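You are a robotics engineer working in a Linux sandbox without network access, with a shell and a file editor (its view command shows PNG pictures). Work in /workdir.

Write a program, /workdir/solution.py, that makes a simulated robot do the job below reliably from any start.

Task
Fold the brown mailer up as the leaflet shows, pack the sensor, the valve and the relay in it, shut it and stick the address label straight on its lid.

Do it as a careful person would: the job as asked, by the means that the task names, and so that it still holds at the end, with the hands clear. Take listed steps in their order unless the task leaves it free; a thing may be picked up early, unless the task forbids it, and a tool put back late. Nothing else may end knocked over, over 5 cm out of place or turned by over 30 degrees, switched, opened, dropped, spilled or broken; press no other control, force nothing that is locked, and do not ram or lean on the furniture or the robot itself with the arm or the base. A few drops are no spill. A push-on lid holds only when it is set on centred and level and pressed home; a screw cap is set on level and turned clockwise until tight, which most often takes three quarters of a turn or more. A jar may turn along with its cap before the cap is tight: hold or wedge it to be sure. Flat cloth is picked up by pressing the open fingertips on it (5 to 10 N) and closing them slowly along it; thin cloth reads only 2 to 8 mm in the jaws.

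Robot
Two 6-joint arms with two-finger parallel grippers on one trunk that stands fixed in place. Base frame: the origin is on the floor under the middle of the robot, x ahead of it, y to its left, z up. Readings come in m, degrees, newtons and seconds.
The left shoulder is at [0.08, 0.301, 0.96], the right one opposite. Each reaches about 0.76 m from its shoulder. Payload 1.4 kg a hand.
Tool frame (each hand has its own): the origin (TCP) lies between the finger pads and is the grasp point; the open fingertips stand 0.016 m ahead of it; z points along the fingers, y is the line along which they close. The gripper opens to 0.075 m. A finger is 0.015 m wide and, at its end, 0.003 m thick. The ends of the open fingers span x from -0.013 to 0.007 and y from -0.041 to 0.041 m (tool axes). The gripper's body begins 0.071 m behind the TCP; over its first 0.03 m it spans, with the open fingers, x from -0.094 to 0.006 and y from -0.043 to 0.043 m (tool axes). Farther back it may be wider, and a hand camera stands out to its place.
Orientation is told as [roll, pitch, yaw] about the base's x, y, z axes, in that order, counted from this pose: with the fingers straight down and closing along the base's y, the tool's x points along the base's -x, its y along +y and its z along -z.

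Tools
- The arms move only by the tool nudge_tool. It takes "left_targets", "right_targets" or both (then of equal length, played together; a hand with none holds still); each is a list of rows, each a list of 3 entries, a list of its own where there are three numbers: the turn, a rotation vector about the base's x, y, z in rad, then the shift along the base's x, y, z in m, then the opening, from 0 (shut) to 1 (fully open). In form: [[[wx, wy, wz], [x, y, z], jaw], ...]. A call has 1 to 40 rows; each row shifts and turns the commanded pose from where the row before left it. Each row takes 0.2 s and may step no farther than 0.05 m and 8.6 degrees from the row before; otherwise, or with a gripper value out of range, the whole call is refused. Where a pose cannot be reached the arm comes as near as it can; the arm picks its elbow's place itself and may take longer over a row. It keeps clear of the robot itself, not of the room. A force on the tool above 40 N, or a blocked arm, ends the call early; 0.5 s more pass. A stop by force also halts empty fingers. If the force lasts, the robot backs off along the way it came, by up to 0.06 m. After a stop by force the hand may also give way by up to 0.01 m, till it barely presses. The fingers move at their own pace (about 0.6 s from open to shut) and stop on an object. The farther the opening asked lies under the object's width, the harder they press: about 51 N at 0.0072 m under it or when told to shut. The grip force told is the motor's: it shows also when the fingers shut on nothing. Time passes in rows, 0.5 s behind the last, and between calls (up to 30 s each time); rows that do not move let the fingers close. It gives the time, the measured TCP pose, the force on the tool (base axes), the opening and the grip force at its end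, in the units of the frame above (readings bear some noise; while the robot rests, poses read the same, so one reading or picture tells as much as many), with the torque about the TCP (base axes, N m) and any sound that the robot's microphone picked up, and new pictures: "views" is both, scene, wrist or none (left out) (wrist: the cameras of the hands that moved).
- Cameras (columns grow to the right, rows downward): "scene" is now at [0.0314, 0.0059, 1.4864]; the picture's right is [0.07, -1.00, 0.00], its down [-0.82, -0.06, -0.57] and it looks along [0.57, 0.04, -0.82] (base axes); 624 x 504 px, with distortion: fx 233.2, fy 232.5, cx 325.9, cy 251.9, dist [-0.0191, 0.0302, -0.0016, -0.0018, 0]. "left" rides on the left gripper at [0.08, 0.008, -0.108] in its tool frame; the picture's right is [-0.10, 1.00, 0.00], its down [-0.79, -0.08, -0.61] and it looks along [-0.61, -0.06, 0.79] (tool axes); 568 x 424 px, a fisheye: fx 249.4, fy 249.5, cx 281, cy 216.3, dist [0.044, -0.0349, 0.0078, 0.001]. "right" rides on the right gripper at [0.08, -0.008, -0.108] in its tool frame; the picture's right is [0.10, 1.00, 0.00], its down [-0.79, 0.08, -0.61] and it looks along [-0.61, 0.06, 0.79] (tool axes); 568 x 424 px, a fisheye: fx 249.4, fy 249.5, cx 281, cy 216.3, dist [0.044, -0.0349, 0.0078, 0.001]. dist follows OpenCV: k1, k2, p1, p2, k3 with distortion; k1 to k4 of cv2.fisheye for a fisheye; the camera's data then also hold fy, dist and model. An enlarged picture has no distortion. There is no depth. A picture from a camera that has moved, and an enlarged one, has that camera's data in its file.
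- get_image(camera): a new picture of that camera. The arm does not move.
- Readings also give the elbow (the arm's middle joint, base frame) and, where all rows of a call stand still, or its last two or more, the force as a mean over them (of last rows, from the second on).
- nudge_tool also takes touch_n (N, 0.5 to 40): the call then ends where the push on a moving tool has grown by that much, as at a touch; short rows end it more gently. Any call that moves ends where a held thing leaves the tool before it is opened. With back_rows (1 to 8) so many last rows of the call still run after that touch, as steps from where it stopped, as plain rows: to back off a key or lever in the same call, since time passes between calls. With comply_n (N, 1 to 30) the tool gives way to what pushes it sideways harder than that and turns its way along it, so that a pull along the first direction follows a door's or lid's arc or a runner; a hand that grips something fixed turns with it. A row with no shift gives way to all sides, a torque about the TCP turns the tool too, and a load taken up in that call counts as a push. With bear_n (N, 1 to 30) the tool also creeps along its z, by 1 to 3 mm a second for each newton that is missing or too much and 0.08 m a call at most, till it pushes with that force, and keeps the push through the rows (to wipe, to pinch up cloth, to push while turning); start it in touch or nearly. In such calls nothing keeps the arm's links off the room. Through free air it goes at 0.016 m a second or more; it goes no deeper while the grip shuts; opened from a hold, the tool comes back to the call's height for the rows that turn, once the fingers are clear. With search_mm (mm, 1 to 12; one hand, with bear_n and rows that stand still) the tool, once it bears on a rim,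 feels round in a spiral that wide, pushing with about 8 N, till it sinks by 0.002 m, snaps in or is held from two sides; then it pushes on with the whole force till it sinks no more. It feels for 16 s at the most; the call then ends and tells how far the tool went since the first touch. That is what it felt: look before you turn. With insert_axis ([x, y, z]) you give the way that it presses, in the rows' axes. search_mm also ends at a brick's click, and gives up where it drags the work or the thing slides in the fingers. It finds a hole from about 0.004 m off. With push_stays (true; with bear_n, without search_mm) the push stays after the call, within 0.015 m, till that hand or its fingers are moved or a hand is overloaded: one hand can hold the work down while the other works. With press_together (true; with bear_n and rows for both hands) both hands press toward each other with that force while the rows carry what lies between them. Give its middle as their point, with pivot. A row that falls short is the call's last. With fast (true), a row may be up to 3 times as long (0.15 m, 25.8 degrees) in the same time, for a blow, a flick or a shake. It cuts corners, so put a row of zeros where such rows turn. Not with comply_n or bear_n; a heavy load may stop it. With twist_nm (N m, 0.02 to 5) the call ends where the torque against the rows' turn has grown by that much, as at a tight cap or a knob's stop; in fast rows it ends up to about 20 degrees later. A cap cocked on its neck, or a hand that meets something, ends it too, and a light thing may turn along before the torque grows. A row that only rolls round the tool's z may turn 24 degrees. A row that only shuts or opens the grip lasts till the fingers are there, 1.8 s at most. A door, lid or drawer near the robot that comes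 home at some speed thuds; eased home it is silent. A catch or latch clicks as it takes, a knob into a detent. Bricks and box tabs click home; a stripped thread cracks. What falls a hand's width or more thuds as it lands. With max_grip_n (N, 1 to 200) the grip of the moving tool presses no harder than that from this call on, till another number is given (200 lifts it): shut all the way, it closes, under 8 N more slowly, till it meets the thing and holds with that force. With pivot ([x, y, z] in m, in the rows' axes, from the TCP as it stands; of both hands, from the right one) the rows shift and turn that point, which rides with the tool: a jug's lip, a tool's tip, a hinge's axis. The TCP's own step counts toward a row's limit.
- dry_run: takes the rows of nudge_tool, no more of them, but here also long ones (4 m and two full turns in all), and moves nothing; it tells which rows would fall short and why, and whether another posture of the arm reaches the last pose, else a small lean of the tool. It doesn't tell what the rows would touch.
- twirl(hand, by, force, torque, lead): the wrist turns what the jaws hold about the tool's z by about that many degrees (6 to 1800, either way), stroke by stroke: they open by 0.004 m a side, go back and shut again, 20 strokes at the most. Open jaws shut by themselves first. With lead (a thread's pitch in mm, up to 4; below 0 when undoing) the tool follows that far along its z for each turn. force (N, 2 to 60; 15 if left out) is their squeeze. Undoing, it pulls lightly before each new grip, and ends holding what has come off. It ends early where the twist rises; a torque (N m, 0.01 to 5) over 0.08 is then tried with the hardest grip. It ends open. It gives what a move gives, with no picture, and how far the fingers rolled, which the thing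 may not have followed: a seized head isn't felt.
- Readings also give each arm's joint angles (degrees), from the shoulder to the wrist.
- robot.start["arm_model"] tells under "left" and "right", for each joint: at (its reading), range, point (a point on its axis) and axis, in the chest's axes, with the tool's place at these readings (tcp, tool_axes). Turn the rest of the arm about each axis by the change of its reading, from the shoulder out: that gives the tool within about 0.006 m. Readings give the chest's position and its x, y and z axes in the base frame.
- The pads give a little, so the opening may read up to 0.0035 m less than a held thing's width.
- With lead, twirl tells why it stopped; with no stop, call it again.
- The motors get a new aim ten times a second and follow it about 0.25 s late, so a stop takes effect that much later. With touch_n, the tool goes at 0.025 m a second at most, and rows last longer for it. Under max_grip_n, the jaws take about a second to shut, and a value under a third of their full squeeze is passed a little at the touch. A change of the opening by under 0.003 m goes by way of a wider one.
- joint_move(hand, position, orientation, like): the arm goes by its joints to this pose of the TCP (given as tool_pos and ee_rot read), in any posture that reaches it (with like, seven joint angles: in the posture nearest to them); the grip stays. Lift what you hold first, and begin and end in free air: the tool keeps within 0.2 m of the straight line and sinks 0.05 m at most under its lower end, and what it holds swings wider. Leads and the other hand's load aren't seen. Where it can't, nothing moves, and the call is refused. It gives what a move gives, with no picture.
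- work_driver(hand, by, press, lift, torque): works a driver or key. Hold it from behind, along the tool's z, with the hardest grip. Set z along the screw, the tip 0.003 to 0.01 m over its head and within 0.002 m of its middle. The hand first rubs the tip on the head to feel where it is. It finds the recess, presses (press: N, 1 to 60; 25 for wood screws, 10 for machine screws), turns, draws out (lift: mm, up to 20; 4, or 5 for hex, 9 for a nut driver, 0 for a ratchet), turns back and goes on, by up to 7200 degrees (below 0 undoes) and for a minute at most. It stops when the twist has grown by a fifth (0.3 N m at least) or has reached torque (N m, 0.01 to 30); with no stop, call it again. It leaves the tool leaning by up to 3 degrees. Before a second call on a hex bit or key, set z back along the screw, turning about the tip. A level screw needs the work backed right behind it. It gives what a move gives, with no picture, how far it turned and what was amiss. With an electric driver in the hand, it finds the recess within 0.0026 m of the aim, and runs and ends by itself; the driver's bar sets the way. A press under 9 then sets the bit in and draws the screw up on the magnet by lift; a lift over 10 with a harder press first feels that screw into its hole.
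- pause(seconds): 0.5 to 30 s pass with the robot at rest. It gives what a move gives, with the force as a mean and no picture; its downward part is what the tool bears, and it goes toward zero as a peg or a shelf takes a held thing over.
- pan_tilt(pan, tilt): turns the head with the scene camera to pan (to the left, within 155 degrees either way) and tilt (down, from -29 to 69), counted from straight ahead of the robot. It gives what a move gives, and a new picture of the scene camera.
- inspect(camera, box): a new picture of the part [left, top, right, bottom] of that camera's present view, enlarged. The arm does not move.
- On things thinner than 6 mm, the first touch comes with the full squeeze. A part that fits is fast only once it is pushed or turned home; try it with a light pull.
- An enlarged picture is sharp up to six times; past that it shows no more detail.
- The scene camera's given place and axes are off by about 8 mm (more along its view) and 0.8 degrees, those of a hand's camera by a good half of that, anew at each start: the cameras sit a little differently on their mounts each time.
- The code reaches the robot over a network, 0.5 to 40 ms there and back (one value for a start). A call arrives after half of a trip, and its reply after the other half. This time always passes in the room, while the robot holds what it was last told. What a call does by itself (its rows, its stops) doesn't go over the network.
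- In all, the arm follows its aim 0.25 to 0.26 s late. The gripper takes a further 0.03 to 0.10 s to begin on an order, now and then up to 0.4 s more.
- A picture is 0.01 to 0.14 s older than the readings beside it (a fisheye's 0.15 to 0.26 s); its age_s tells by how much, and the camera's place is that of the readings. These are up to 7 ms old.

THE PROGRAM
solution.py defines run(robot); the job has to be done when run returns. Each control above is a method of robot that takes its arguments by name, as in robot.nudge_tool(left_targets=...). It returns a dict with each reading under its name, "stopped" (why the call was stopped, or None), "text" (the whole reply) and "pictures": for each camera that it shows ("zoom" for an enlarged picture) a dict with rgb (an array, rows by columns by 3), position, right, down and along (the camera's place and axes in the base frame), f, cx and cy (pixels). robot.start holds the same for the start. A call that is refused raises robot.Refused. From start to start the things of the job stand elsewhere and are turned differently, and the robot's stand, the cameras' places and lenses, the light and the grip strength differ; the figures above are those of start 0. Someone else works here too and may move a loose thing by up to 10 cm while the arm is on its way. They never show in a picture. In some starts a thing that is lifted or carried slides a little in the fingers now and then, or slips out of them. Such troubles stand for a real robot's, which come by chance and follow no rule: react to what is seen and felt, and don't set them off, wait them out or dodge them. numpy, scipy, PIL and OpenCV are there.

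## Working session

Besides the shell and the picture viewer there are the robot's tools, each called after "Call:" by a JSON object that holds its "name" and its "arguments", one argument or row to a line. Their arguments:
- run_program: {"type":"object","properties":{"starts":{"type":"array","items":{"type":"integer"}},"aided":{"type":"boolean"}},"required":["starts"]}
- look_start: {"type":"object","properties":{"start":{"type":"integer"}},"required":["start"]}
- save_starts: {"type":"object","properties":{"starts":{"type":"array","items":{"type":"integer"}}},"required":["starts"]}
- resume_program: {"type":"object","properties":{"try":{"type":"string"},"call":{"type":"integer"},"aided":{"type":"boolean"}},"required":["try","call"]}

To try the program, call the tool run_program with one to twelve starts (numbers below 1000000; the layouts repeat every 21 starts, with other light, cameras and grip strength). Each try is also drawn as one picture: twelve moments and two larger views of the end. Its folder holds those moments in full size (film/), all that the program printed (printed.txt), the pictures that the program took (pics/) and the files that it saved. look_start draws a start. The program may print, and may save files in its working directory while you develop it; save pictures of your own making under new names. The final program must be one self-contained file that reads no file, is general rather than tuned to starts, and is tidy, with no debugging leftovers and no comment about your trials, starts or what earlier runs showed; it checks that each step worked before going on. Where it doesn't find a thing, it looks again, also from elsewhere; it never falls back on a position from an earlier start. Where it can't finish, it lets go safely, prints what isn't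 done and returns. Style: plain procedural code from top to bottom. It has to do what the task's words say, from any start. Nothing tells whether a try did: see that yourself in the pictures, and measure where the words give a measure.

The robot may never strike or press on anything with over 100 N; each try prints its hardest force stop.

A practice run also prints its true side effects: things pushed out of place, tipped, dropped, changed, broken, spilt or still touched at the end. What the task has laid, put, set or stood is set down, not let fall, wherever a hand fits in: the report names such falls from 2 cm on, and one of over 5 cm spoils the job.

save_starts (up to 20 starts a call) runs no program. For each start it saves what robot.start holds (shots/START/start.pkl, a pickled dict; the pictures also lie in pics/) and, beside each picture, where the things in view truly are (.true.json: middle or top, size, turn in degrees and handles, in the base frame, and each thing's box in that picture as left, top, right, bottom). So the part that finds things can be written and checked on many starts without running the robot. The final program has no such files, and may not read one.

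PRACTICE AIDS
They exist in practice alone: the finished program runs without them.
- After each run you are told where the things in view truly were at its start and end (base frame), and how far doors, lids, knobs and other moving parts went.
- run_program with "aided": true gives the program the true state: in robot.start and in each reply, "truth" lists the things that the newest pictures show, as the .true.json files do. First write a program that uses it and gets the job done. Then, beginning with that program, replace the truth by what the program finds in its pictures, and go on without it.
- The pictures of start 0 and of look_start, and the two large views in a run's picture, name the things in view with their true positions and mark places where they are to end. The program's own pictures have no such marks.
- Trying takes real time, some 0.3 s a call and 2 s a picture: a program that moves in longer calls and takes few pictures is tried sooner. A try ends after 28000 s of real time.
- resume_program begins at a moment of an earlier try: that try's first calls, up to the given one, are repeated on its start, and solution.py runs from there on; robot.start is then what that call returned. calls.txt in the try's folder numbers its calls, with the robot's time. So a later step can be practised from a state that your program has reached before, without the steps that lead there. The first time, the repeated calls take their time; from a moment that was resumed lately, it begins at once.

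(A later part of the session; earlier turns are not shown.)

```bash
cd /workdir; cat src/d_move.py src/e_find.py
```

```text
# ---------------------------------------------------------------- moving the arms

LOW = np.array([-148, -88, 15, -88, 2, -118.0])
HIGH = np.array([173, 118, 175, 88, 178, 118.0])
STIFFNESS = np.radians([80, 80, 80, 10, 10, 10]) * 1000  # N mm a degree
FRICTION = np.array([0.35, 1.15, 0.9, 0.85, 0.65, 0.62])  # degrees by which a joint trails its command
TIP = np.array([0, 0, 16.0])
OPEN = 75.0


class Failed(Exception):
    """A step did not work."""


def require(condition, trouble):
    if not condition:
        raise Failed(trouble)


def call(name, **arguments):
    reply = getattr(S['robot'], name)(**arguments)
    if 'left_tool_pos' in reply:
        S['reply'] = reply
    S['clicks'] += reply['text'].count('click')
    return reply


def begin(robot):
    S.update(robot=robot, reply=robot.start, box=np.eye(4), folds={}, scene=np.eye(4), place=None, carried=None, pinch=None,
             clicks=0)
    for h in SIDE:
        T = read_pose(h, robot.start)
        S[h] = dict(command=T, q=joints_for(h, T), lead=np.zeros(6), offsets=np.zeros(6), local=np.zeros(6),
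                    trim=np.zeros(6), jaw=OPEN, way=way(T), mount=MOUNT[h])


def read_joints(h):
    return joints_for(h, read_pose(h, S['reply']))


def tool_pose(h):
    """Where the hand truly is."""
    return twist_at(forward(h, read_joints(h) + S[h]['offsets']), S[h]['local'])


def twist_at(T, v):
    """A tool pose shifted by v[:3] and turned by v[3:] about its tip, in base axes."""
    return shift(v[:3]) @ turn(v[3:], np.linalg.norm(v[3:]), at(T, TIP)) @ T


def gap(h):
    return 1000 * S['reply'][h + '_finger_gap']


def way(pose, point=TIP, force=(0, 0, 0), jaw=None, free=False):
    """A pose to pass, with the force that the tool's point is to push with; a free one is reached joint by joint."""
    return dict(pose=pose, point=np.array(point, float), force=np.array(force, float), jaw=jaw, free=free)


def aim(place, fingers, closing, point=TIP, force=(0, 0, 0), frame=None, **more):
    """The way that puts a point of the tool at a place; everything is given in the mailer's axes or another frame."""
    frame = S['box'] if frame is None else frame
    z = unit(fingers)
    y = unit(closing - z * (z @ closing))
    T = np.eye(4)
    T[:3, :3] = np.column_stack([np.cross(y, z), y, z])
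    return way(frame @ shift(place) @ T @ shift(-np.array(point)), point, frame[:3, :3] @ force, **more)


def shifted(w, by=(0, 0, 0), force=None, frame=None, **more):
    """The same way, moved along the mailer's axes or with another force."""
    R = (S['box'] if frame is None else frame)[:3, :3]
    return {**w, 'pose': shift(R @ by) @ w['pose'], 'force': w['force'] if force is None else R @ force,
            'jaw': None, 'free': False, **more}


def margin(h, pose):
    """By how many degrees the joints stay inside their ranges."""
    q = joints_for(h, pose) - S[h]['offsets']
    return min((q - LOW).min(), (HIGH - q).min(), q[2] - 20)


def leeway(h, pose, trunk=193):
    """How much room a pose leaves at the joints, over the table and before the trunk; 3 mm count as a degree."""
    x, y, z = np.vstack([chain(h, joints_for(h, pose))[0][3:5], at(pose, [[88, 0, -120], [-96, 45, -70], [-96, -45, -70]])]).T
    ahead = np.where(abs(y) > 230, 99, x - trunk + 20 * (z > 1010))
    return min(margin(h, pose), (z.min() - TABLE - 13) / 3, ahead.min() / 3)


def between(h, a, b, step):
    """The ways of single rows from a to b."""
    start, end = at(a['pose'], b['point']), at(b['pose'], b['point'])
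    spin = rotvec(b['pose'] @ inv(a['pose']))
    qa, qb = joints_for(h, a['pose']), joints_for(h, b['pose'])
    angle = np.linalg.norm(qb - qa) if b['free'] else np.linalg.norm(spin)
    n = int(max(np.linalg.norm(end - start) / step, angle / min(7.5, 0.6 * step),
                np.linalg.norm(b['force'] - a['force']) / 2.5)) + 1
    ways = []
    for t in np.arange(1, n + 1) / n:
        pose = shift(t * (end - start)) @ turn(spin, t * np.linalg.norm(spin), start) @ a['pose']
        if b['free']:
            straight, pose = pose, forward(h, qa + t * (qb - qa))
            pose = shift(max(0, (at(straight, TIP) - at(pose, TIP))[2]) * Z) @ pose
        ways.append({**b, 'pose': pose, 'force': a['force'] + t * (b['force'] - a['force'])})
    return ways


def command_for(h, w):
    """The command that brings the soft, rubbing joints to a way."""
    arm = S[h]
    q = joints_for(h, twist_at(w['pose'], arm['trim'] - arm['local'])) - arm['offsets']
    arm['lead'] = np.clip(arm['lead'] + 8 * (q - arm['q']), -FRICTION, FRICTION)
    arm['q'], arm['way'] = q, w
    points, axes, T = chain(h, q)
    load = np.cross(axes, at(T, w['point']) - points) @ w['force'] / STIFFNESS
    return forward(h, np.clip(q + arm['lead'] + load, LOW + 0.5, HIGH - 0.5))


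def move(step=30, rest=0, options=None, **ways):
    """Takes one or both hands along their ways, by about step mm a row; two hands keep in time way by way."""
    goals = []
    for i in range(max(map(len, ways.values()))):
        paths = {h: between(h, S[h]['way'], w[i], step) if i < len(w) else [S[h]['way']] for h, w in ways.items()}
        n = max(map(len, paths.values()))
        for k in range(n):
            goals.append({})
            for h, path in paths.items():
                w = path[-(-(k + 1) * len(path) // n) - 1]
                S[h]['jaw'] = S[h]['jaw'] if w['jaw'] is None else w['jaw']
                goals[-1][h] = command_for(h, w), S[h]['jaw']
    play(goals + goals[-1:] * rest, options or {}, (step <= 15) + (step <= 30))


def play(goals, options, bumps):
    """Sends the hands through commanded poses and openings, going on after so many stops."""
    while goals:
        rows, reached = {h: [] for h in goals[0]}, []
        command = {h: S[h]['command'] for h in rows}
        for i, goal in enumerate(goals):
            steps = {h: np.r_[(T - command[h])[:3, 3], rotvec(T @ inv(command[h]))] for h, (T, _) in goal.items()}
            parts = int(max(max(np.linalg.norm(v[:3]) / 49, np.linalg.norm(v[3:]) / 8.5) for v in steps.values())) + 1
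            if len(reached) + parts > 40:
                break
            for _ in range(parts):
                for h, v in steps.items():
                    rows[h].append([list(np.radians(v[3:] / parts)), list(v[:3] / parts / 1000), goal[h][1] / OPEN])
                    command[h] = shift(v[:3] / parts) @ turn(v[3:], np.linalg.norm(v[3:]) / parts, command[h][:3, 3]) @ command[h]
                reached.append((i, dict(command)))
        reply = call('nudge_tool', **{h + '_targets': r for h, r in rows.items()}, **options)
        cut = re.search(r'(?:stopped in|as the arm can:) row (\d+)', reply['text'])
        row = int(cut[1]) - 1 if cut else len(reached) - 1
        for h in rows:
            before, goal = reached[row - 1][1][h] if row else S[h]['command'], reached[row][1][h]
            short = re.search(h + r' hand out of reach.*?short by ([\d.]+) m and ([\d.]+) deg', reply['text'])
            S[h]['command'] = stopped_short(before, goal, short) if short else goal
        if 'out of reach' in reply['text'] and not reply['stopped']:
            require(all(apart(S[h]['command'], goals[reached[row][0]][h][0]) < 70 for h in rows), 'a hand cannot get to its place')
        goals = goals[reached[row][0] + (not reply['stopped']):]
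        if reply['stopped']:
            goals = [{h: (S[h]['command'], S[h]['jaw']) for h in SIDE} | goal for goal in goals]
            for h in SIDE:
                S[h]['command'] = read_pose(h, reply)
            bumps -= 'held thing left' not in reply['stopped']
            require(bumps >= 0, 'a move ended short: ' + reply['stopped'])


def apart(a, b):
    """How far two poses are apart, with 3 mm for each degree."""
    return np.linalg.norm((b - a)[:3, 3]) + 3 * np.linalg.norm(rotvec(b @ inv(a)))


def stopped_short(a, b, short):
    """Where the command stands after a row from a to b has fallen short."""
    t = np.clip(1 - (1000 * float(short[1]) + 3 * float(short[2])) / (apart(a, b) + 1e-9), 0, 1)
    spin = rotvec(b @ inv(a))
    return shift(t * (b - a)[:3, 3]) @ turn(spin, t * np.linalg.norm(spin), a[:3, 3]) @ a


def miss(h):
    """How far the tool's point is from its way, in the mailer's axes."""
    w = S[h]['way']
    return S['box'][:3, :3].T @ (at(tool_pose(h), w['point']) - at(w['pose'], w['point']))


def where(h, point=None):
    """The place of a point of the tool in the mailer's axes."""
    return at(inv(S['box']) @ tool_pose(h), S[h]['way']['point'] if point is None else point)


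def settle(h, axes=(1, 1, 1), close=0.8, tries=3):
    """Corrects the command till the hand is on its way along the given axes of the mailer."""
    for _ in range(tries):
        off = S['box'][:3, :3] @ (miss(h) * axes)
        tilt = rotvec(tool_pose(h) @ inv(S[h]['way']['pose']))
        if np.linalg.norm(off) < close:
            return
        S[h]['trim'] = np.clip(S[h]['trim'] - 0.7 * np.r_[off, tilt], -25, 25)
        move(**{h: [S[h]['way']]})


def approach(h, ways):
    """Goes along ways twice, the second time corrected by what the hand has missed their end by."""
    move(step=8, **{h: ways})
    S[h]['trim'][:3] -= S['box'][:3, :3] @ miss(h)
    move(step=8, **{h: ways})


def travel(**ways):
    """Takes hands through free air."""
    for h in ways:
        S[h]['trim'] = np.zeros(6)
    move(step=45, **{h: [{**w, 'free': True} for w in path] for h, path in ways.items()})


def parked(h):
    return way(shift(270, 400 * SIDE[h], 960) @ DOWN, jaw=OPEN)


def ready(h):
    """The way over the table from which a hand goes out to the parts."""
    return way(shift(330, min(330, S['edge'] - 110) if h == 'left' else -330, 920) @ DOWN)


def aside(h):
    """The way on which an arm hides nothing of the table."""
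    return way(shift(200, 470 * SIDE[h], 1010) @ turn(Z, 30 * SIDE[h]) @ DOWN, jaw=OPEN)


# ---------------------------------------------------------------- finding the mailer, and where the hands truly are

MOUNT = {'left': twist(np.array([79.8, 7.9, -107.3, -28.43, -31.37, 91.77])),
         'right': twist(np.array([79.8, -7.9, -107.3, -30.55, -27.72, 81.10]))}
FINGER_EDGE = np.array([(6.5, 44.5, -8), (6, 40, 16), (6, 37.5, 16), (-6, 37.5, 16), (-27, 38, -8)])


def picture(camera):
    call('pause', seconds=0.5)
    return prepare(dict(call('get_image', camera=camera)['pictures'][camera]))


def scene_camera(pic):
    return camera_pose(pic) @ S['scene']


def hand_camera(h):
    return tool_pose(h) @ S[h]['mount']


def enlarged(place, half):
    """An enlarged picture of what the scene camera sees round a place."""
    view = S['view']
    p = at(inv(scene_camera(view)), place)
    u, v = project(view, p)
    size = view['f'] * half / p[2]
    height, width = view['rgb'].shape[:2]
    box = np.clip([u - size, v - 0.8 * size, u + size, v + 0.8 * size], 0, [width - 1, height - 1] * 2)
    return prepare(dict(call('inspect', camera='scene', box=[int(b) for b in box])['pictures']['zoom']))


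def from_above(pic, camera, image, height=0, scale=3):
    """An image of a camera laid on the table's plane; rows run along x and columns along y, scale mm each."""
    x, y = np.mgrid[100:900:scale, -700:700:scale].astype(float)
    return sample(image, project(pic, at(inv(camera), np.stack([x, y, np.full_like(x, TABLE + height)], -1))))


def find_blank(pic):
    """The pose of the flat blank, by trying its shape at every turn."""
    brown = from_above(pic, scene_camera(pic), pic['brown'], scale=5)
    brown = np.pad(2 * brown - 1, 70, constant_values=-1)
    best = (-1e9, None)
    for yaw in range(0, 360, 4):
        shape = np.zeros((141, 141), np.float32)
        for _, _, _, outline in PANELS.values():
            corners = np.array(outline) @ turn(Z, yaw)[:2, :2].T / 5 + 70
            cv2.fillPoly(shape, [np.round(corners[:, ::-1]).astype(np.int32)], 1)
        _, score, _, (j, i) = cv2.minMaxLoc(cv2.matchTemplate(brown, shape, cv2.TM_CCORR))
        if score / shape.sum() > best[0]:
            best = (score / shape.sum(), flat_pose(100 + 5 * i, -700 + 5 * j, yaw))
    return best[1] if best[0] > 0.3 else None


def fit_mount(h, pic):
    """The hand camera's place on the hand, from the open fingertips in front of the card."""
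    rgb = pic['rgb'].astype(np.float32)
    red = rgb[..., 0] - 0.8 * rgb[..., 2]
    t = np.r_[np.arange(0.1, 0.95, 0.07), 1.3, 1.5, 1.7, np.arange(3.1, 3.95, 0.07)]
    edge = np.column_stack([np.interp(t, range(5), c) for c in FINGER_EDGE.T])
    ahead = np.column_stack([np.interp(t + 0.01, range(5), c) for c in FINGER_EDGE.T])
    edge, ahead = (np.vstack([e, e * [1, -1, 1]]) for e in (edge, ahead))
    v = np.zeros(3)

    def pixels(v, points=edge):
        return project(pic, at(inv(shift(v) @ MOUNT[h]), points))

    for reach in (14, 10, 5, 3, 3):
        px = pixels(v)
        normal = unit(pixels(v, ahead) - px)[:, ::-1] * [-1, 1] * np.sign(edge[:, 1:2])
        steps = np.arange(-reach, reach + 0.1, 0.25)
        line = px[:, None] + steps[:, None] * normal[:, None]
        rise = (sample(red, line + normal[:, None]) - sample(red, line - normal[:, None])).clip(0)
        rise *= (rise > 0.6 * rise.max(1, keepdims=True)) & (abs(steps - steps[rise.argmax(1), None]) < 2)
        good = rise.max(1) > 0.4 * np.percentile(rise.max(1), 80)
        found = px + normal * ((rise @ steps) / (rise.sum(1) + 1e-9))[:, None]
        fit = least_squares(lambda v: np.r_[np.sum((pixels(v) - found) * normal, 1)[good], v / 10], v,
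                            loss='cauchy', f_scale=reach / 5)
        v = fit.x
    return shift(v) @ MOUNT[h] if (abs(fit.fun) < 1).sum() > 0.7 * len(edge) else None


def sight(pic, camera, box):
    """The flat blank's pose in a camera, from a guess that may be some degrees off."""
    pivot = shift(0, 0, -200 if 'dist' in pic else 0)

    def explain(v):
        return [inv(camera @ pivot @ twist(v) @ inv(pivot)) @ box], {}

    v, share = fit_outline([pic], explain, [15] * 3 + [4] * 3, (40, 40, 30, 20, 12, 7, 4, 3, 3))
    return explain(v)[0][0] if share > 0.5 else None


def find_mailer():
    """Finds the flat blank with the scene camera, and by it that camera's true height and tilt."""
    for pan, tilt in ((0, 58), (15, 50), (-15, 64)):
        S['view'] = prepare(dict(call('pan_tilt', pan=pan, tilt=tilt)['pictures']['scene']))
        box = find_blank(S['view'])
        if box is None:
            continue
        pic = enlarged(at(box, [0, 70, 0]), 330)
        T = sight(pic, scene_camera(pic), box)
        if T is not None:
            S['box'] = box
            return pic, T
    raise Failed('the flat mailer is not to be seen')


def calibrate(scene_pic, scene_sight):
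    """Finds the offsets of all joints and the cameras' true places from views of the flat blank."""
    views = []
    centre = at(S['box'], [0, 30, 0])
    for h, s in SIDE.items():
        mounts = []
        for yaw, lean, height in ((20, (0, 0), 70), (80, (0, -0.3), 90), (-35, (0.3, -0.2), 100), (45, (0.1, 0), 60)):
            frame = flat_pose(np.clip(centre[0], 380, 440), s * max(s * centre[1] + 20, -30), -s * yaw)
            travel(**{h: [aim([-40, 0, height], [lean[0], s * lean[1], -1], Y, frame=frame, jaw=OPEN)]})
            pic = picture(h)
            mounts.append(fit_mount(h, pic))
            T = sight(pic, hand_camera(h), S['box'])
            if T is not None:
                views.append((h, read_joints(h), T))
        travel(**{h: [aside(h)]})
        mounts = [m for m in mounts if m is not None]
        if not mounts or sum(v[0] == h for v in views) < 2:
            raise Failed('the %s camera does not show the blank and the fingers' % h)
        S[h]['mount'] = shift(np.median([m[:3, 3] for m in mounts], 0) - MOUNT[h][:3, 3]) @ MOUNT[h]

    def misses(v):
        box = S['box'] @ flat_pose(*v[:3], 0)
        scene = inv(camera_pose(scene_pic)) @ box @ inv(scene_sight)
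        out = [scene[:3, 3] / 6, rotvec(scene) / 0.5, v[3:] / 2]
        for h, q, T in views:
            seen = box @ inv(S[h]['mount'] @ T)
            told = forward(h, q + (v[3:9] if h == 'left' else v[9:]))
            out += [(seen - told)[:3, 3] / 1.5, rotvec(seen @ inv(told)) / [0.4, 0.4, 0.8], (seen - forward(h, q))[:3, 3] / 10]
        return np.concatenate(out)

    fit = least_squares(misses, np.zeros(15), loss='soft_l1')
    v = fit.x
    S['box'] = S['box'] @ flat_pose(*v[:3], 0)
    S['scene'] = inv(camera_pose(scene_pic)) @ S['box'] @ inv(scene_sight)
    for h, offsets in (('left', v[3:9]), ('right', v[9:])):
        S[h]['offsets'] = offsets
        S[h]['way'] = way(forward(h, S[h]['q'] + offsets))
    debug('calibration', v[3:9], v[9:], [S[h]['mount'][:3, 3] - MOUNT[h][:3, 3] for h in SIDE], round(np.sqrt(np.mean(fit.fun ** 2)), 2), len(views))


def look(h=None, moved=3, unsure=None, half=290, needed=True):
    """Updates the mailer's pose and unsure folds from the scene camera, or these and the hand's pose from its camera.

    Returns the share of the outline that fits; a needed look fails where that is small.
    """
    unsure = unsure or {}
    pic = S['picture'] = picture(h) if h else enlarged(at(S['box'], [0, 40, 60]), half)
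    if h:
        S[h]['local'] = np.zeros(6)
    camera = tool_pose(h) if h else scene_camera(pic)

    def state(v):
        folds = {**S['folds'], **{name: S['folds'].get(name, 0) + a for name, a in zip(unsure, v[9:])}}
        return S['box'] @ flat_pose(*v[:3], 0), folds

    def explain(v):
        box, folds = state(v)
        return [inv(twist_at(camera, v[3:9]) @ S[h]['mount'] if h else camera @ twist(v[3:9])) @ box], folds

    own = np.array([1.5, 1.5, 2, 0.6, 0.6, 1] if h else [0.3] * 3 + [0.03] * 3)
    share, v = 0, None
    for far, loose in ((moved, 1), (moved, 5)) if h else ((moved, 1), (20, 1), (50, 1)):
        spread = np.r_[far, far, min(far / 2.5, 12), loose * own, list(unsure.values())]
        fit = (fit_outline([pic], explain, spread, (30, 20) * (loose > 1) + (20, 12, 7, 4, 3, 3)) if h else
               fit_outline([pic], explain, spread, (12, 7, 4, 3, 3), fit_shape(pic, explain, spread)))
        if v is None or fit[1] > share + 0.1:
            v, share = fit
        if share > (0.8 if h else 0.6):
            break
    debug('look', h or '', v[:3], v[3:9] if h else dict(zip(unsure, [round(state(v)[1][k]) for k in unsure])), round(share, 2), overlay=(pic, explain(v)[0][0], state(v)[1]))
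    if share > 0.4:
        S['box'], S['folds'] = state(v)
        if h:
            S[h]['local'] = v[3:9]
    if h:
        S[h]['way'] = {**S[h]['way'], 'pose': twist_at(forward(h, S[h]['q'] + S[h]['offsets']), S[h]['local'] - S[h]['trim'])}
    require(share > 0.4 or not needed, 'the mailer does not look as it should')
    return share


def see_front_ear(h):
    """Measures a front ear by its upper edge in the last picture."""
    pic, name = S['picture'], 'front_ear' + LETTER[h]
    T, edge = inv(scene_camera(pic)) @ S['box'], np.multiply([(100, 120.5), (120, 120.5), (141, 108.7)], (-SIDE[h], -1))
    plain, angle = max((fluting(pic, T, {**S['folds'], name: a}, name, edge), a) for a in range(-60, 121, 3))
    debug('ear', round(plain, 2), angle)
    if plain > 0.07:
        S['folds'][name] = angle
    return fold(name)


def flap_shows(h):
    """Whether the last picture shows card beside a side wall."""
    points = [[(-SIDE[h] * x, y, 0) for x in (120, 130, 140)] for y in range(-40, 41, 10)]
    return sample(S['picture']['brown'], project(S['picture'], at(inv(scene_camera(S['picture'])) @ S['box'], points))).mean() > 0.3
```

```bash
cd /workdir; cat src/f_fold.py; cat dev/dbg.py
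```

```text
# ---------------------------------------------------------------- creasing the flat blank

OTHER = {'left': 'right', 'right': 'left'}
LETTER = {'left': 'L', 'right': 'R'}


def park():
    travel(**{h: [parked(h)] for h in SIDE})


def check(moved=8, **unsure):
    """Parks the hands and looks at the mailer; the keywords tell by how much its folds may differ from what was meant."""
    park()
    return look(moved=moved, unsure=unsure)


def fold(name):
    return S['folds'].get(name, 0)


def lift(height=70, **jaws):
    """Takes the load off the named hands, sets their jaws, and raises them."""
    ways = {h: shifted(S[h]['way'], force=np.zeros(3)) for h in jaws}
    move(**{h: [w] + [{**w, 'jaw': jaws[h]}] * (3 if abs(jaws[h] - S[h]['jaw']) > 3 else 0) + [shifted(w, height * Z)]
            for h, w in ways.items()})


def stretch(h, x, y):
    """How far the fingers have to slant ahead, as a tangent, for the hand to reach down to a place on the mailer."""
    return np.clip((np.linalg.norm(at(S['box'], [x, y, 0])[:2] - [60, 300 * SIDE[h]]) - 490) / 170, 0, 0.6)


def crease(h, hinge, out, closing, length, force, slant):
    """A flap that hand h folds: a point of its hinge, the way to its free edge, the force that it takes there,
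    and how the fingers slant along the hinge."""
    return dict(h=h, hinge=np.array([*hinge, CARD / 2]), out=out, closing=closing, length=length, force=force, slant=slant)


def on_flap(c, angle, inset=0, push=0, turning=0, drop=0, lean=4.5, jaw=OPEN):
    """The way that puts the outer finger's pad under a flap at an angle, pushing toward its hinge and round it."""
    out = c['out']
    along, normal = out * cos(angle) + Z * sin(angle), Z * cos(angle) - out * sin(angle)
    place = c['hinge'] + (c['length'] - inset) * along - CARD / 2 * normal - drop * Z
    slant = c['slant'] * (1 + 0.75 * np.clip((angle - 10) / 50, 0, 1))
    sign = out @ c['closing']
    return aim(place, -out * sin(lean) - Z * cos(lean) + slant, sign * (out * cos(lean) - Z * sin(lean)),
               [min(5, 30 * np.linalg.norm(slant)), sign * jaw / 2, 16], turning * normal - push * along, jaw=jaw)


def pin(h, x, y, lean, ahead=0, force=16):
    """The way of shut fingers that hold the card down."""
    return aim([x, y, CARD + 1], [SIDE[h] * sin(lean), ahead, -cos(lean)], -X, force=-force * Z, jaw=0)


def idle(w, up=0, **more):
    """The same way without its force, and higher."""
    return shifted(w, up * Z, np.zeros(3), **more)


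def pinned(h, hold, ways, step=8):
    """Moves hand h, while the other one holds the card down and leans against its push."""
    leaning = [{**hold, 'force': hold['force'] + w['force'] * [-0.7, -0.7, 0]} for w in ways]
    move(step=step, **{h: ways, OTHER[h]: leaning})


def set_down(h, w, hold, jaw=0, height=80):
    """Brings hand h close over its way w, and the other one to its hold, which it comes to with that opening."""
    g = OTHER[h]
    travel(**{h: [idle(w, height, jaw=w['jaw']), idle(w, 25)], g: [idle(hold, height, jaw=jaw), idle(hold, 30)]})
    before = S['box']
    look(h)
    w, hold = ({**v, 'pose': S['box'] @ inv(before) @ v['pose']} for v in (w, hold))
    move(step=6, **{h: [idle(w, 8)], g: [idle(hold)] + [idle(hold, jaw=0)] * (3 if jaw else 0) + [hold]})
    settle(h, close=1.2)
    return hold


def catch_edge(c, hold, top, push):
    """Lifts a flat flap by the friction of one pad on its edge, far enough for it to stay off the table."""
    h, force = c['h'], c['force']
    for attempt in range(4):
        start = on_flap(c, 0, -6)
        pinned(h, hold, [start, shifted(start, force=-5 * Z), on_flap(c, 0, -6, 1, -3), on_flap(c, 0, 0, 3, -3),
                         on_flap(c, 0, 0, push, -5)], 4)
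        debug('in', miss(h))
        rise = np.degrees(np.array([0, 4.5, 14, 28]) / c['length'])
        for angle, share in zip(rise, (-0.55, 0.17, 0.45, 0.72)):
            pinned(h, hold, [on_flap(c, angle, 0, push, share * force)], 5)
        pinned(h, hold, [on_flap(c, (rise[-1] + top) / 2, 0, push, force), on_flap(c, top, 0, push, force)], 7)
        caught = -miss(h) @ c['out'] < 22
        debug('catch', caught, miss(h))
        pinned(h, hold, [on_flap(c, top), on_flap(c, 0.7 * top, -6), on_flap(c, 0.3 * top, -10)], 12)
        if caught:
            return
    raise Failed('the edge of a flap slips off the finger')


def swept(c, angle, effort=1, jaw=24):
    """The way of the finger that takes a flap round: under its edge at first, then on its outer face."""
    t = np.clip((angle - 45) / 40, 0, 1)
    drop = min(12, c['length'] * sin(min(angle, 90)) - 1.5) * (1 - t)
    return on_flap(c, angle, 13 * t, effort * (3.5 - 2.8 * t), effort * c['force'] * (1 + 0.15 * t), drop, 18,
                   OPEN + t * (jaw - OPEN))


def sweep(c, rest, top):
    """The ways that take a flap from where it rests to an angle."""
    under = swept(c, rest, 0)
    ways = [shifted(under, 10 * c['out'], jaw=under['jaw']), shifted(under, force=-2.5 * c['out'])]
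    ways += [swept(c, a) for a in np.linspace(rest + 12, min(top, 168), int((top - rest) / 13))]
    return ways + [on_flap(c, 172, 10, -0.5 * c['force'], 4 + 2.5 * c['force'], 0, 18, 24)] * (top == 180)


def let_go(c, top, bottom):
    return [swept(c, a, 0) for a in range(top, bottom - 1, -15)]


def crease_back_ear(h):
    s = SIDE[h]
    ear = crease(h, (-90 * s, 85), -s * X, -X, 54, 2.6, 0.7 * stretch(h, -50 * s, 85) * Y)
    rest = fold('back_ear' + LETTER[h])
    hold = set_down(h, on_flap(ear, 0, -6) if rest < 9 else sweep(ear, rest, 180)[0],
                    pin(OTHER[h], 38 * s, 85, 17, max(0.45, stretch(OTHER[h], 35 * s, 90)), 14))
    if rest < 9:
        catch_edge(ear, hold, 45, 7)
    pinned(h, hold, sweep(ear, max(rest, 12), 180), 9)
    pinned(h, hold, let_go(ear, 160, 70), 14)
    lift(**{h: S[h]['jaw'], OTHER[h]: 0})
    S['folds']['back_ear' + LETTER[h]] = 90


def wall_frame(wall, angle):
    """The mailer's axes, turned along with the front or the back wall."""
    t = 1 if wall == 'back' else -1
    return S['box'] @ turn(t * X, angle, np.array([0, 59 * t, CARD / 2]))


def start_front_crease():
    """Pins the front wall and tilts the rest of the blank up by an ear: the wall then stays off the table."""
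    grasp, hold = aim([-90, 85, 25], stretch('left', -75, 95) * Y - Z, -X), pin('right', 35, -73, 12)
    travel(left=[idle(grasp, 70, jaw=40)], right=[idle(hold, 90, jaw=0), idle(hold, 20)])
    move(step=10, left=[grasp], right=[idle(hold), hold])
    move(rest=2, left=[{**grasp, 'jaw': 0}])
    debug('pinch', gap('left'), miss('left'))
    require(gap('left') > 0.8, 'the fingers have missed the ear')

    def tilted(angle, force):
        T = wall_frame('front', -angle) @ inv(S['box'])
        return {**grasp, 'pose': T @ grasp['pose'], 'force': T[:3, 2] * force}

    move(step=12, left=[tilted(a, min(3.2, a / 4)) for a in (12, 24, 38)])
    debug('tilted', miss('left'))
    move(step=15, left=[tilted(24, 0), tilted(12, 0), tilted(6, 0), tilted(0, -1)],
         right=[shifted(hold, force=-8 * Z), idle(hold), idle(hold, 10), idle(hold, 25)])
    lift(left=40, right=0)
    S['folds']['front'] = 12


def crease_front():
    wall = crease('left', (-38, -59), -Y, Y, 65, 4.5, 0.4 * X)
    rest = fold('front')
    hold = set_down('left', sweep(wall, rest, 180)[0], pin('right', 15, -18, 50))
    if rest < 35:
        pinned('left', hold, sweep(wall, rest, 90) + let_go(wall, 80, 35))
    far = pin('right', 22, 30, 50)
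    move(step=10, right=[idle(hold), idle(hold, 15), idle(far, 15), idle(far), far])
    pinned('left', far, sweep(wall, max(rest, 40), 180))
    debug('178', miss('left'))
    pinned('left', far, let_go(wall, 165, 60), 12)
    lift(left=S['left']['jaw'], right=0)
    S['folds'].update(front=86, front_earL=-39, front_earR=-39)


def crease_front_ear(h):
    """Pushes a front ear round till it lies on the wall, which the other hand holds."""
    s = SIDE[h]

    def behind(angle, force):
        along, normal = -s * X * cos(angle) + Y * sin(angle), s * X * sin(angle) + Y * cos(angle)
        return aim([-90 * s, -60, 38] + 35 * along - 7 * normal, [0.3 * s, 0.02, -1] + 0.3 * normal, -X, force=force * normal, jaw=0)

    rest = int(fold('front_ear' + LETTER[h]))
    hold = aim([55 * s, -61, 40], [-0.45 * s, 0, -1], -s * Y, force=-12 * Z, jaw=0)
    hold = set_down(h, behind(rest - 30, 0), hold, jaw=40)
    pinned(h, hold, [behind(rest - 30, 0), behind(rest, 1)] + [behind(a, 3) for a in range(rest + 20, 165, 15)] + [behind(175, 6)], 9)
    debug('ear', miss(h))
    pinned(h, hold, [behind(a, 0) for a in range(160, 59, -20)], 14)
    lift(**{h: 0, OTHER[h]: 30})
    S['folds']['front_ear' + LETTER[h]] = 90


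# ---------------------------------------------------------------- rolling the side walls

def rolling(h, angle, effort=1):
    """The way of the finger that takes a side flap up (to 90) and its inner wall over and down (to 270).

    The other finger comes down behind the outer wall.
    """
    out = -SIDE[h] * X

    def toward(a):
        return out * cos(a) + Z * sin(a)

    rise, over = min(angle, 90), max(angle - 90, 0)
    place = (93 * out + CARD / 2 * Z + 65.5 * toward(rise) + 6.5 * toward(rise + over / 2) + 44 * toward(angle)
             - np.interp(angle, [18, 35, 55], [14, 8, 2.5]) * toward(angle + 90) + 22 * Y)
    lean = np.interp(angle, [55, 90, 150, 180, 225, 245], [50, 32, 30, 22, 6, -6])
    jaw = np.interp(angle, [85, 135, 180, 200, 225, 250, 270], [0, 60, 58, 50, 40, 24, 12])
    force = (np.interp(angle, [85, 105, 200, 240], [2, 4.5, 4.5, 2]) * toward(angle + 90)
             - np.interp(angle, [30, 90, 130, 170], [0.5, 2, 1, 0]) * toward(angle))
    force = force if angle < 190 else force * Z
    return aim(place, -out * sin(lean) - Z * cos(lean) + np.interp(angle, [20, 70], [0.4, 0.9]) * Y,
               SIDE[h] * (out * cos(lean) - Z * sin(lean)),
               [0, -SIDE[h] * (jaw / 2 + np.interp(angle, [150, 210], [2.5, 0])), 16], effort * force, jaw=jaw)


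def crease_side(h):
    """Gets a pad under a side flap while the other hand lifts the mailer by its front wall, and creases the flap.

    Returns the way of that other hand, which still holds the wall.
    """
    s, g = SIDE[h], OTHER[h]

    def under(angle, force):
        along, normal = -s * X * cos(angle) + Z * sin(angle), s * X * sin(angle) + Z * cos(angle)
        lean, jaw = np.interp(angle, [40, 90], [50, 30]), np.interp(angle, [45, 85], [OPEN, 45])
        return aim([-93 * s, -15, 0] + 131 * along, [s * sin(lean), np.interp(angle, [15, 60], [0.15, 0.5]), -cos(lean)], -X,
                   [0, s * jaw / 2, -8], force * (normal - 0.25 * along), jaw=jaw)

    beside = shifted(under(14, 0), -34 * s * X, jaw=OPEN)
    hold = set_down(h, beside, aim([42 * s, -61, 38], [-0.7 * s, 0, -1], -s * Y, force=-2 * Z, jaw=0), jaw=36)
    move(step=14, **{h: [beside, under(14, 0)], g: [idle(hold, 56)] * 2})
    hold = shifted(hold, force=-14 * Z)
    move(step=10, **{h: [under(14, 0.5), under(14, 1.2), under(14, 1.4)], g: [idle(hold, 25), idle(hold), hold]})
    debug('down')
    pinned(h, hold, [under(a, 2) for a in range(22, 93, 10)], 12)
    debug('up', miss(h))
    pinned(h, hold, [under(a, 0) for a in (80, 60, 45, 30)] + [shifted(under(30, 0), [-75 * s, 0, 20])], 20)
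    S['folds']['outer' + LETTER[h]] = 42
    return hold


def on_back_ear(h, angle, lean, force=(0, 0, 0)):
    """The way that pinches a back ear while its wall stands at an angle."""
    place = at(inv(S['box']) @ wall_frame('back', angle), [-90 * SIDE[h], 100, 27])
    return aim(place, [0, sin(lean), -cos(lean)], -X, force=force, jaw=0)


def raise_back(h):
    """Stands the back wall up by its ear, in several goes, and returns the way that holds it so."""
    g = OTHER[h]
    hold = pin(g, 35 * SIDE[h], -12, 18, 0.5)
    rest = fold('back')
    travel(**{h: [idle(on_back_ear(h, rest, 12), 80, jaw=36)], g: [idle(hold, 150, jaw=0), idle(hold, 40)]})
    move(step=12, **{g: [idle(hold), shifted(hold, force=-8 * Z)]})
    for _ in range(8):
        lean = next(a for a in range(-2, 40, 2) if margin(h, idle(on_back_ear(h, rest, a), 15)['pose']) > 3)
        grasp = on_back_ear(h, rest, lean)
        move(step=14, **{h: [idle(grasp, 12, jaw=36), idle(grasp)]})
        settle(h, close=2, tries=2)
        move(rest=2, **{h: [grasp]})
        require(gap(h) > 0.8, 'the fingers have missed the ear')
        S[h]['trim'] = np.zeros(6)
        spin = min(56 - lean, 87 - rest)
        ways = [on_back_ear(h, rest + a, lean + a, -6 * Z) for a in np.linspace(0, spin, 6)]
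        move(step=11, **{h: ways})
        rep(h, 'raised')
        S['folds']['back'] = rest + spin
        look(moved=4, unsure={'back': 5}, needed=False)
        lean += spin
        if lean + 87 - S['folds']['back'] < 58:
            break
        move(step=15, **{h: [idle(w) for w in ways[-2:1:-1]] + [idle(ways[2], jaw=36)] * 2})
        rest = 0.56 * S['folds']['back'] - 11
    lift(140, **{g: 0})
    travel(**{g: [parked(g)]})
    for least in (85, 85, 83.5):
        lean = min(lean + 87 - S['folds']['back'], 62)
        S['folds']['back'] = 87
        held = on_back_ear(h, 87, lean, -9 * Z)
        move(step=8, **{h: [held]})
        look(moved=4, unsure={'back': 4})
        if least < S['folds']['back'] < 177 - least:
            return held
    raise Failed('the back wall does not stand up')


def roll_side(h, hold):
    """Stands a creased side flap up, turns its inner wall over and down, and squeezes it till the tabs click."""
    beside = shifted(rolling(h, 28, 0), -25 * SIDE[h] * X, jaw=0)
    travel(**{h: [shifted(beside, [-20 * SIDE[h], 0, 90], jaw=0), beside]})
    pinned(h, hold, [rolling(h, 28, 0)] + [rolling(h, a, np.clip((a - 40) / 45, 0.1, 1)) for a in range(36, 91, 9)], 12)
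    debug('up', miss(h))
    pinned(h, hold, [rolling(h, a) for a in range(105, 181, 15)], 10)
    debug('level', miss(h))
    pinned(h, hold, [rolling(h, a) for a in range(195, 241, 15)], 8)
    debug('down', miss(h), gap(h)); peek('down')
    pinned(h, hold, [rolling(h, a) for a in (250, 260, 270)], 6)
    seat_tabs(h)
    lift(90, **{h: 36})
    lift(90, **{OTHER[h]: 36})
    S['folds'].update({name + LETTER[h]: 90 for name in ('outer', 'top', 'inner')})


def seat_tabs(h):
    """Squeezes a rolled wall, then slides down it till the palm presses its tabs home."""
    def astride(z, inward, force=0, jaw=0):
        w = aim([-89.5 * SIDE[h], 25, z], [-SIDE[h] * sin(inward), 1, -cos(inward)],
                [-cos(inward), 0, SIDE[h] * sin(inward)], force=-force * Z, jaw=jaw)
        return {**w, 'point': np.array([7, 0, -55.0])}

    for inward in (4, 10, 10):
        if inward > 4:
            move(step=10, **{h: [astride(22, inward, jaw=28)] * 2})
        move(step=6, rest=4, **{h: [astride(26, inward)]})
        rep(h, 'squeezed'); debug('')
        if gap(h) < 11:
            move(step=6, rest=1, options=dict(max_grip_n=8), **{h: [astride(26, -2)]})
            move(step=6, rest=2, **{h: [astride(14, -2, 8), astride(14, -2, 20)]})
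            rep(h, 'pressed'); debug('')
        move(step=10, options=dict(max_grip_n=200), **{h: [astride(20, -2, jaw=gap(h) + 4)]})
        if S['clicks'] > 1:
            return


def press_side(h):
    """Presses a rolled wall down from above."""
    top = aim([-87.5 * SIDE[h], -5, 69], 0.35 * Y - Z, SIDE[h] * Y, jaw=0)
    above = shifted(top, [-30 * SIDE[h], -30, 70], jaw=0)
    travel(**{h: [above, shifted(top, 12 * Z)]})
    settle(h, close=1)
    move(step=6, rest=2, **{h: [shifted(top, force=-3 * Z), shifted(top, force=-20 * Z)]})
    move(step=15, **{h: [idle(top), idle(top, 15), above]})

def overlay(pic,T,folds,up=1):
    im=cv2.resize(pic['rgb'],None,fx=up,fy=up,interpolation=cv2.INTER_CUBIC); im=np.clip(im*(225/np.percentile(im,95)),0,255).astype('u1').copy(); poses=panel_poses(folds)
    for name,(rim,_) in RIMS.items():
        p=project(pic,at(T@poses[name],rim.mean(0))); cv2.polylines(im,[(np.clip((p+.5)*up-.5,-3000,3000)*8).astype('i4')],True,(255,0,255),1,cv2.LINE_AA,3)
    for p in match(pic,T,folds,3)[2]: cv2.circle(im,tuple(((p+.5)*up).astype(int)),1,(0,255,0),-1)
    return im
def sheet(I,cols=3,w=None,out='/workdir/scratch/m.png'):
    w=w or I[0].shape[1]; h=int(w*I[0].shape[0]/I[0].shape[1]); I=[cv2.resize(i,(w,h),interpolation=cv2.INTER_AREA) for i in I]; I+=[I[0]*0]*(-len(I)%cols)
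    cv2.imwrite(out,np.vstack([np.hstack(I[i:i+cols]) for i in range(0,len(I),cols)])[...,::-1])
import pickle,zlib,base64,traceback,time
np.set_printoptions(precision=1,suppress=True,linewidth=200)
D=dict(n=0,k=0,truth={})
_call=call
def call(name,**kw):
    r=_call(name,**kw); D['n']+=1
    if not D.get('sur') and not D.get('replay'):
        with open('log.pkl','ab') as f: pickle.dump((name,{**r,'pictures':{k:{**p,'rgb':cv2.imencode('.png',p['rgb'])[1]} for k,p in (r.get('pictures') or {}).items()}}),f)
    if r.get('truth'): D['truth']={t['name'].replace('brown mailer ',''):t for t in r['truth']}; D['tn']=D['n']
    ex=[l for l in r.get('text','').split('\n') if l and name=='nudge_tool' and not l.startswith(('left_','right_','time','chest','head','left joint','right joint','stops so far'))]
    if ex: print('  !',D['n'],ex)
    return r
_ov=overlay
def debug(*a,overlay=None):
    print('[%d]'%D['n'],*a,end='')
    if overlay and 'rgb' in overlay[0]:
        cv2.imwrite('o%03d.jpg'%D['n'],_ov(*overlay)[...,::-1])
        pickle.dump(({k:v for k,v in overlay[0].items() if k not in('brown','pale','warm','valid','red')},*overlay[1:]),open('o%03d.pkl'%D['n'],'wb'))
    print(' '+truths() if D.get('tn')==D['n'] else '')
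def truths():
    T=D['truth']; o=' '.join('%s=%.0f'%(k.replace('left ','L').replace('right ','R').replace(' wall','').replace(' ',''),v['now']) for k,v in T.items() if abs(v.get('now',0))>0.7)
    if 'brown mailer' in T: t=T['brown mailer']; o+=' box%s y%.0f t%d'%(at(inv(S['box']),np.array(t['centre'])*1000).round(0),wrap(t['yaw']-heading(S['box'])),t['tilt'])
    return '| '+o
def rep(h,tag=''):
    print('[%d]'%D['n'],tag,h[0],'at',where(h),'miss',miss(h),'rot',S['box'][:3,:3].T@rotvec(tool_pose(h)@inv(S[h]['way']['pose'])),'F',S['box'][:3,:3].T@S['reply'][h+'_contact_force'],'gap %.1f grip %.0f'%(gap(h),S['reply'][h+'_gripper_force']))
def peek(tag='',cam='scene',c=(0,0,30),half=170):
    if D.get('sur'): call('inspect')
    elif cam=='scene': p=enlarged(at(S['box'],c),half)
    else: p=picture(cam)
    debug(tag)
    if not D.get('sur') and not D.get('replay'): cv2.imwrite('o%03d.jpg'%D['n'],np.clip(p['rgb'][...,::-1]*(225/np.percentile(p['rgb'],95)),0,255).astype("u1"))
def checkpoint(name):
    st={k:v for k,v in S.items() if k not in('robot','reply','view','picture')}; st['view']={k:(v if k!='rgb' else np.zeros(v.shape,'u1')) for k,v in S['view'].items() if k not in('brown','pale','warm','valid','red')}
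    st['reply']={k:v for k,v in S['reply'].items() if k not in('pictures','truth')}
    open('ck_%s.txt'%name,'w').write(base64.b64encode(zlib.compress(pickle.dumps(st))).decode()); print('CHECKPOINT',name,'call',D['n'],'t',S['reply']['time'])
    open('ck_%s.n'%name,'w').write(str(D['n']))
def restore(robot):
    t,n=STATE[min(STATE,key=lambda t:abs(t-robot.start['time']))]; S.update(pickle.loads(zlib.decompress(base64.b64decode(t)))); S['robot']=robot; D['n']=n
_print=print
def print(*a,**k):
    if D.get('sur') or D.get('replay') or not D.get('file'): return _print(*a,**k)
    if a and str(a[0]).startswith(('Trouble','The label')): _print(D['n'],*[str(x)[:90] for x in a])
    with open('dbg.txt','a') as f: _print(*a,**k,file=f)
def parts_truth():
    T=D['truth']; b=T.get('brown mailer')
    if not b: return ''
    B=flat_pose(b['centre'][0]*1000,b['centre'][1]*1000,b['yaw'])
    return [(k[0],at(inv(B),np.array(T[k]['centre'])*1000).round().tolist(),round(wrap(T[k]['yaw']-b['yaw'])),round(T[k]['tilt'])) for k in PARTS if k in T and np.linalg.norm(np.subtract(T[k]['centre'],b['centre']))<0.15]

_move=move
def move(step=30,rest=0,options=None,**ways):
    for h,ws in ways.items():
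        m=min((margin(h,w['pose']),i) for i,w in enumerate(ws))
        if m[0]<-1: print('  margin',D['n']+1,h,round(m[0]),m[1],joints_for(h,ws[m[1]]['pose']).round())
    return _move(step,rest,options,**ways)

def label_truth():
    T=D['truth']; b=T.get('brown mailer'); l=[v for k,v in T.items() if 'label' in k and 'feed' not in k]
    if not b or not l: return ''
    return at(inv(flat_pose(b['centre'][0]*1000,b['centre'][1]*1000,b['yaw'])),np.array(l[0]['centre'])*1000),round(wrap(l[0]['yaw']-b['yaw'],90),1),l[0].get('tilt')
```

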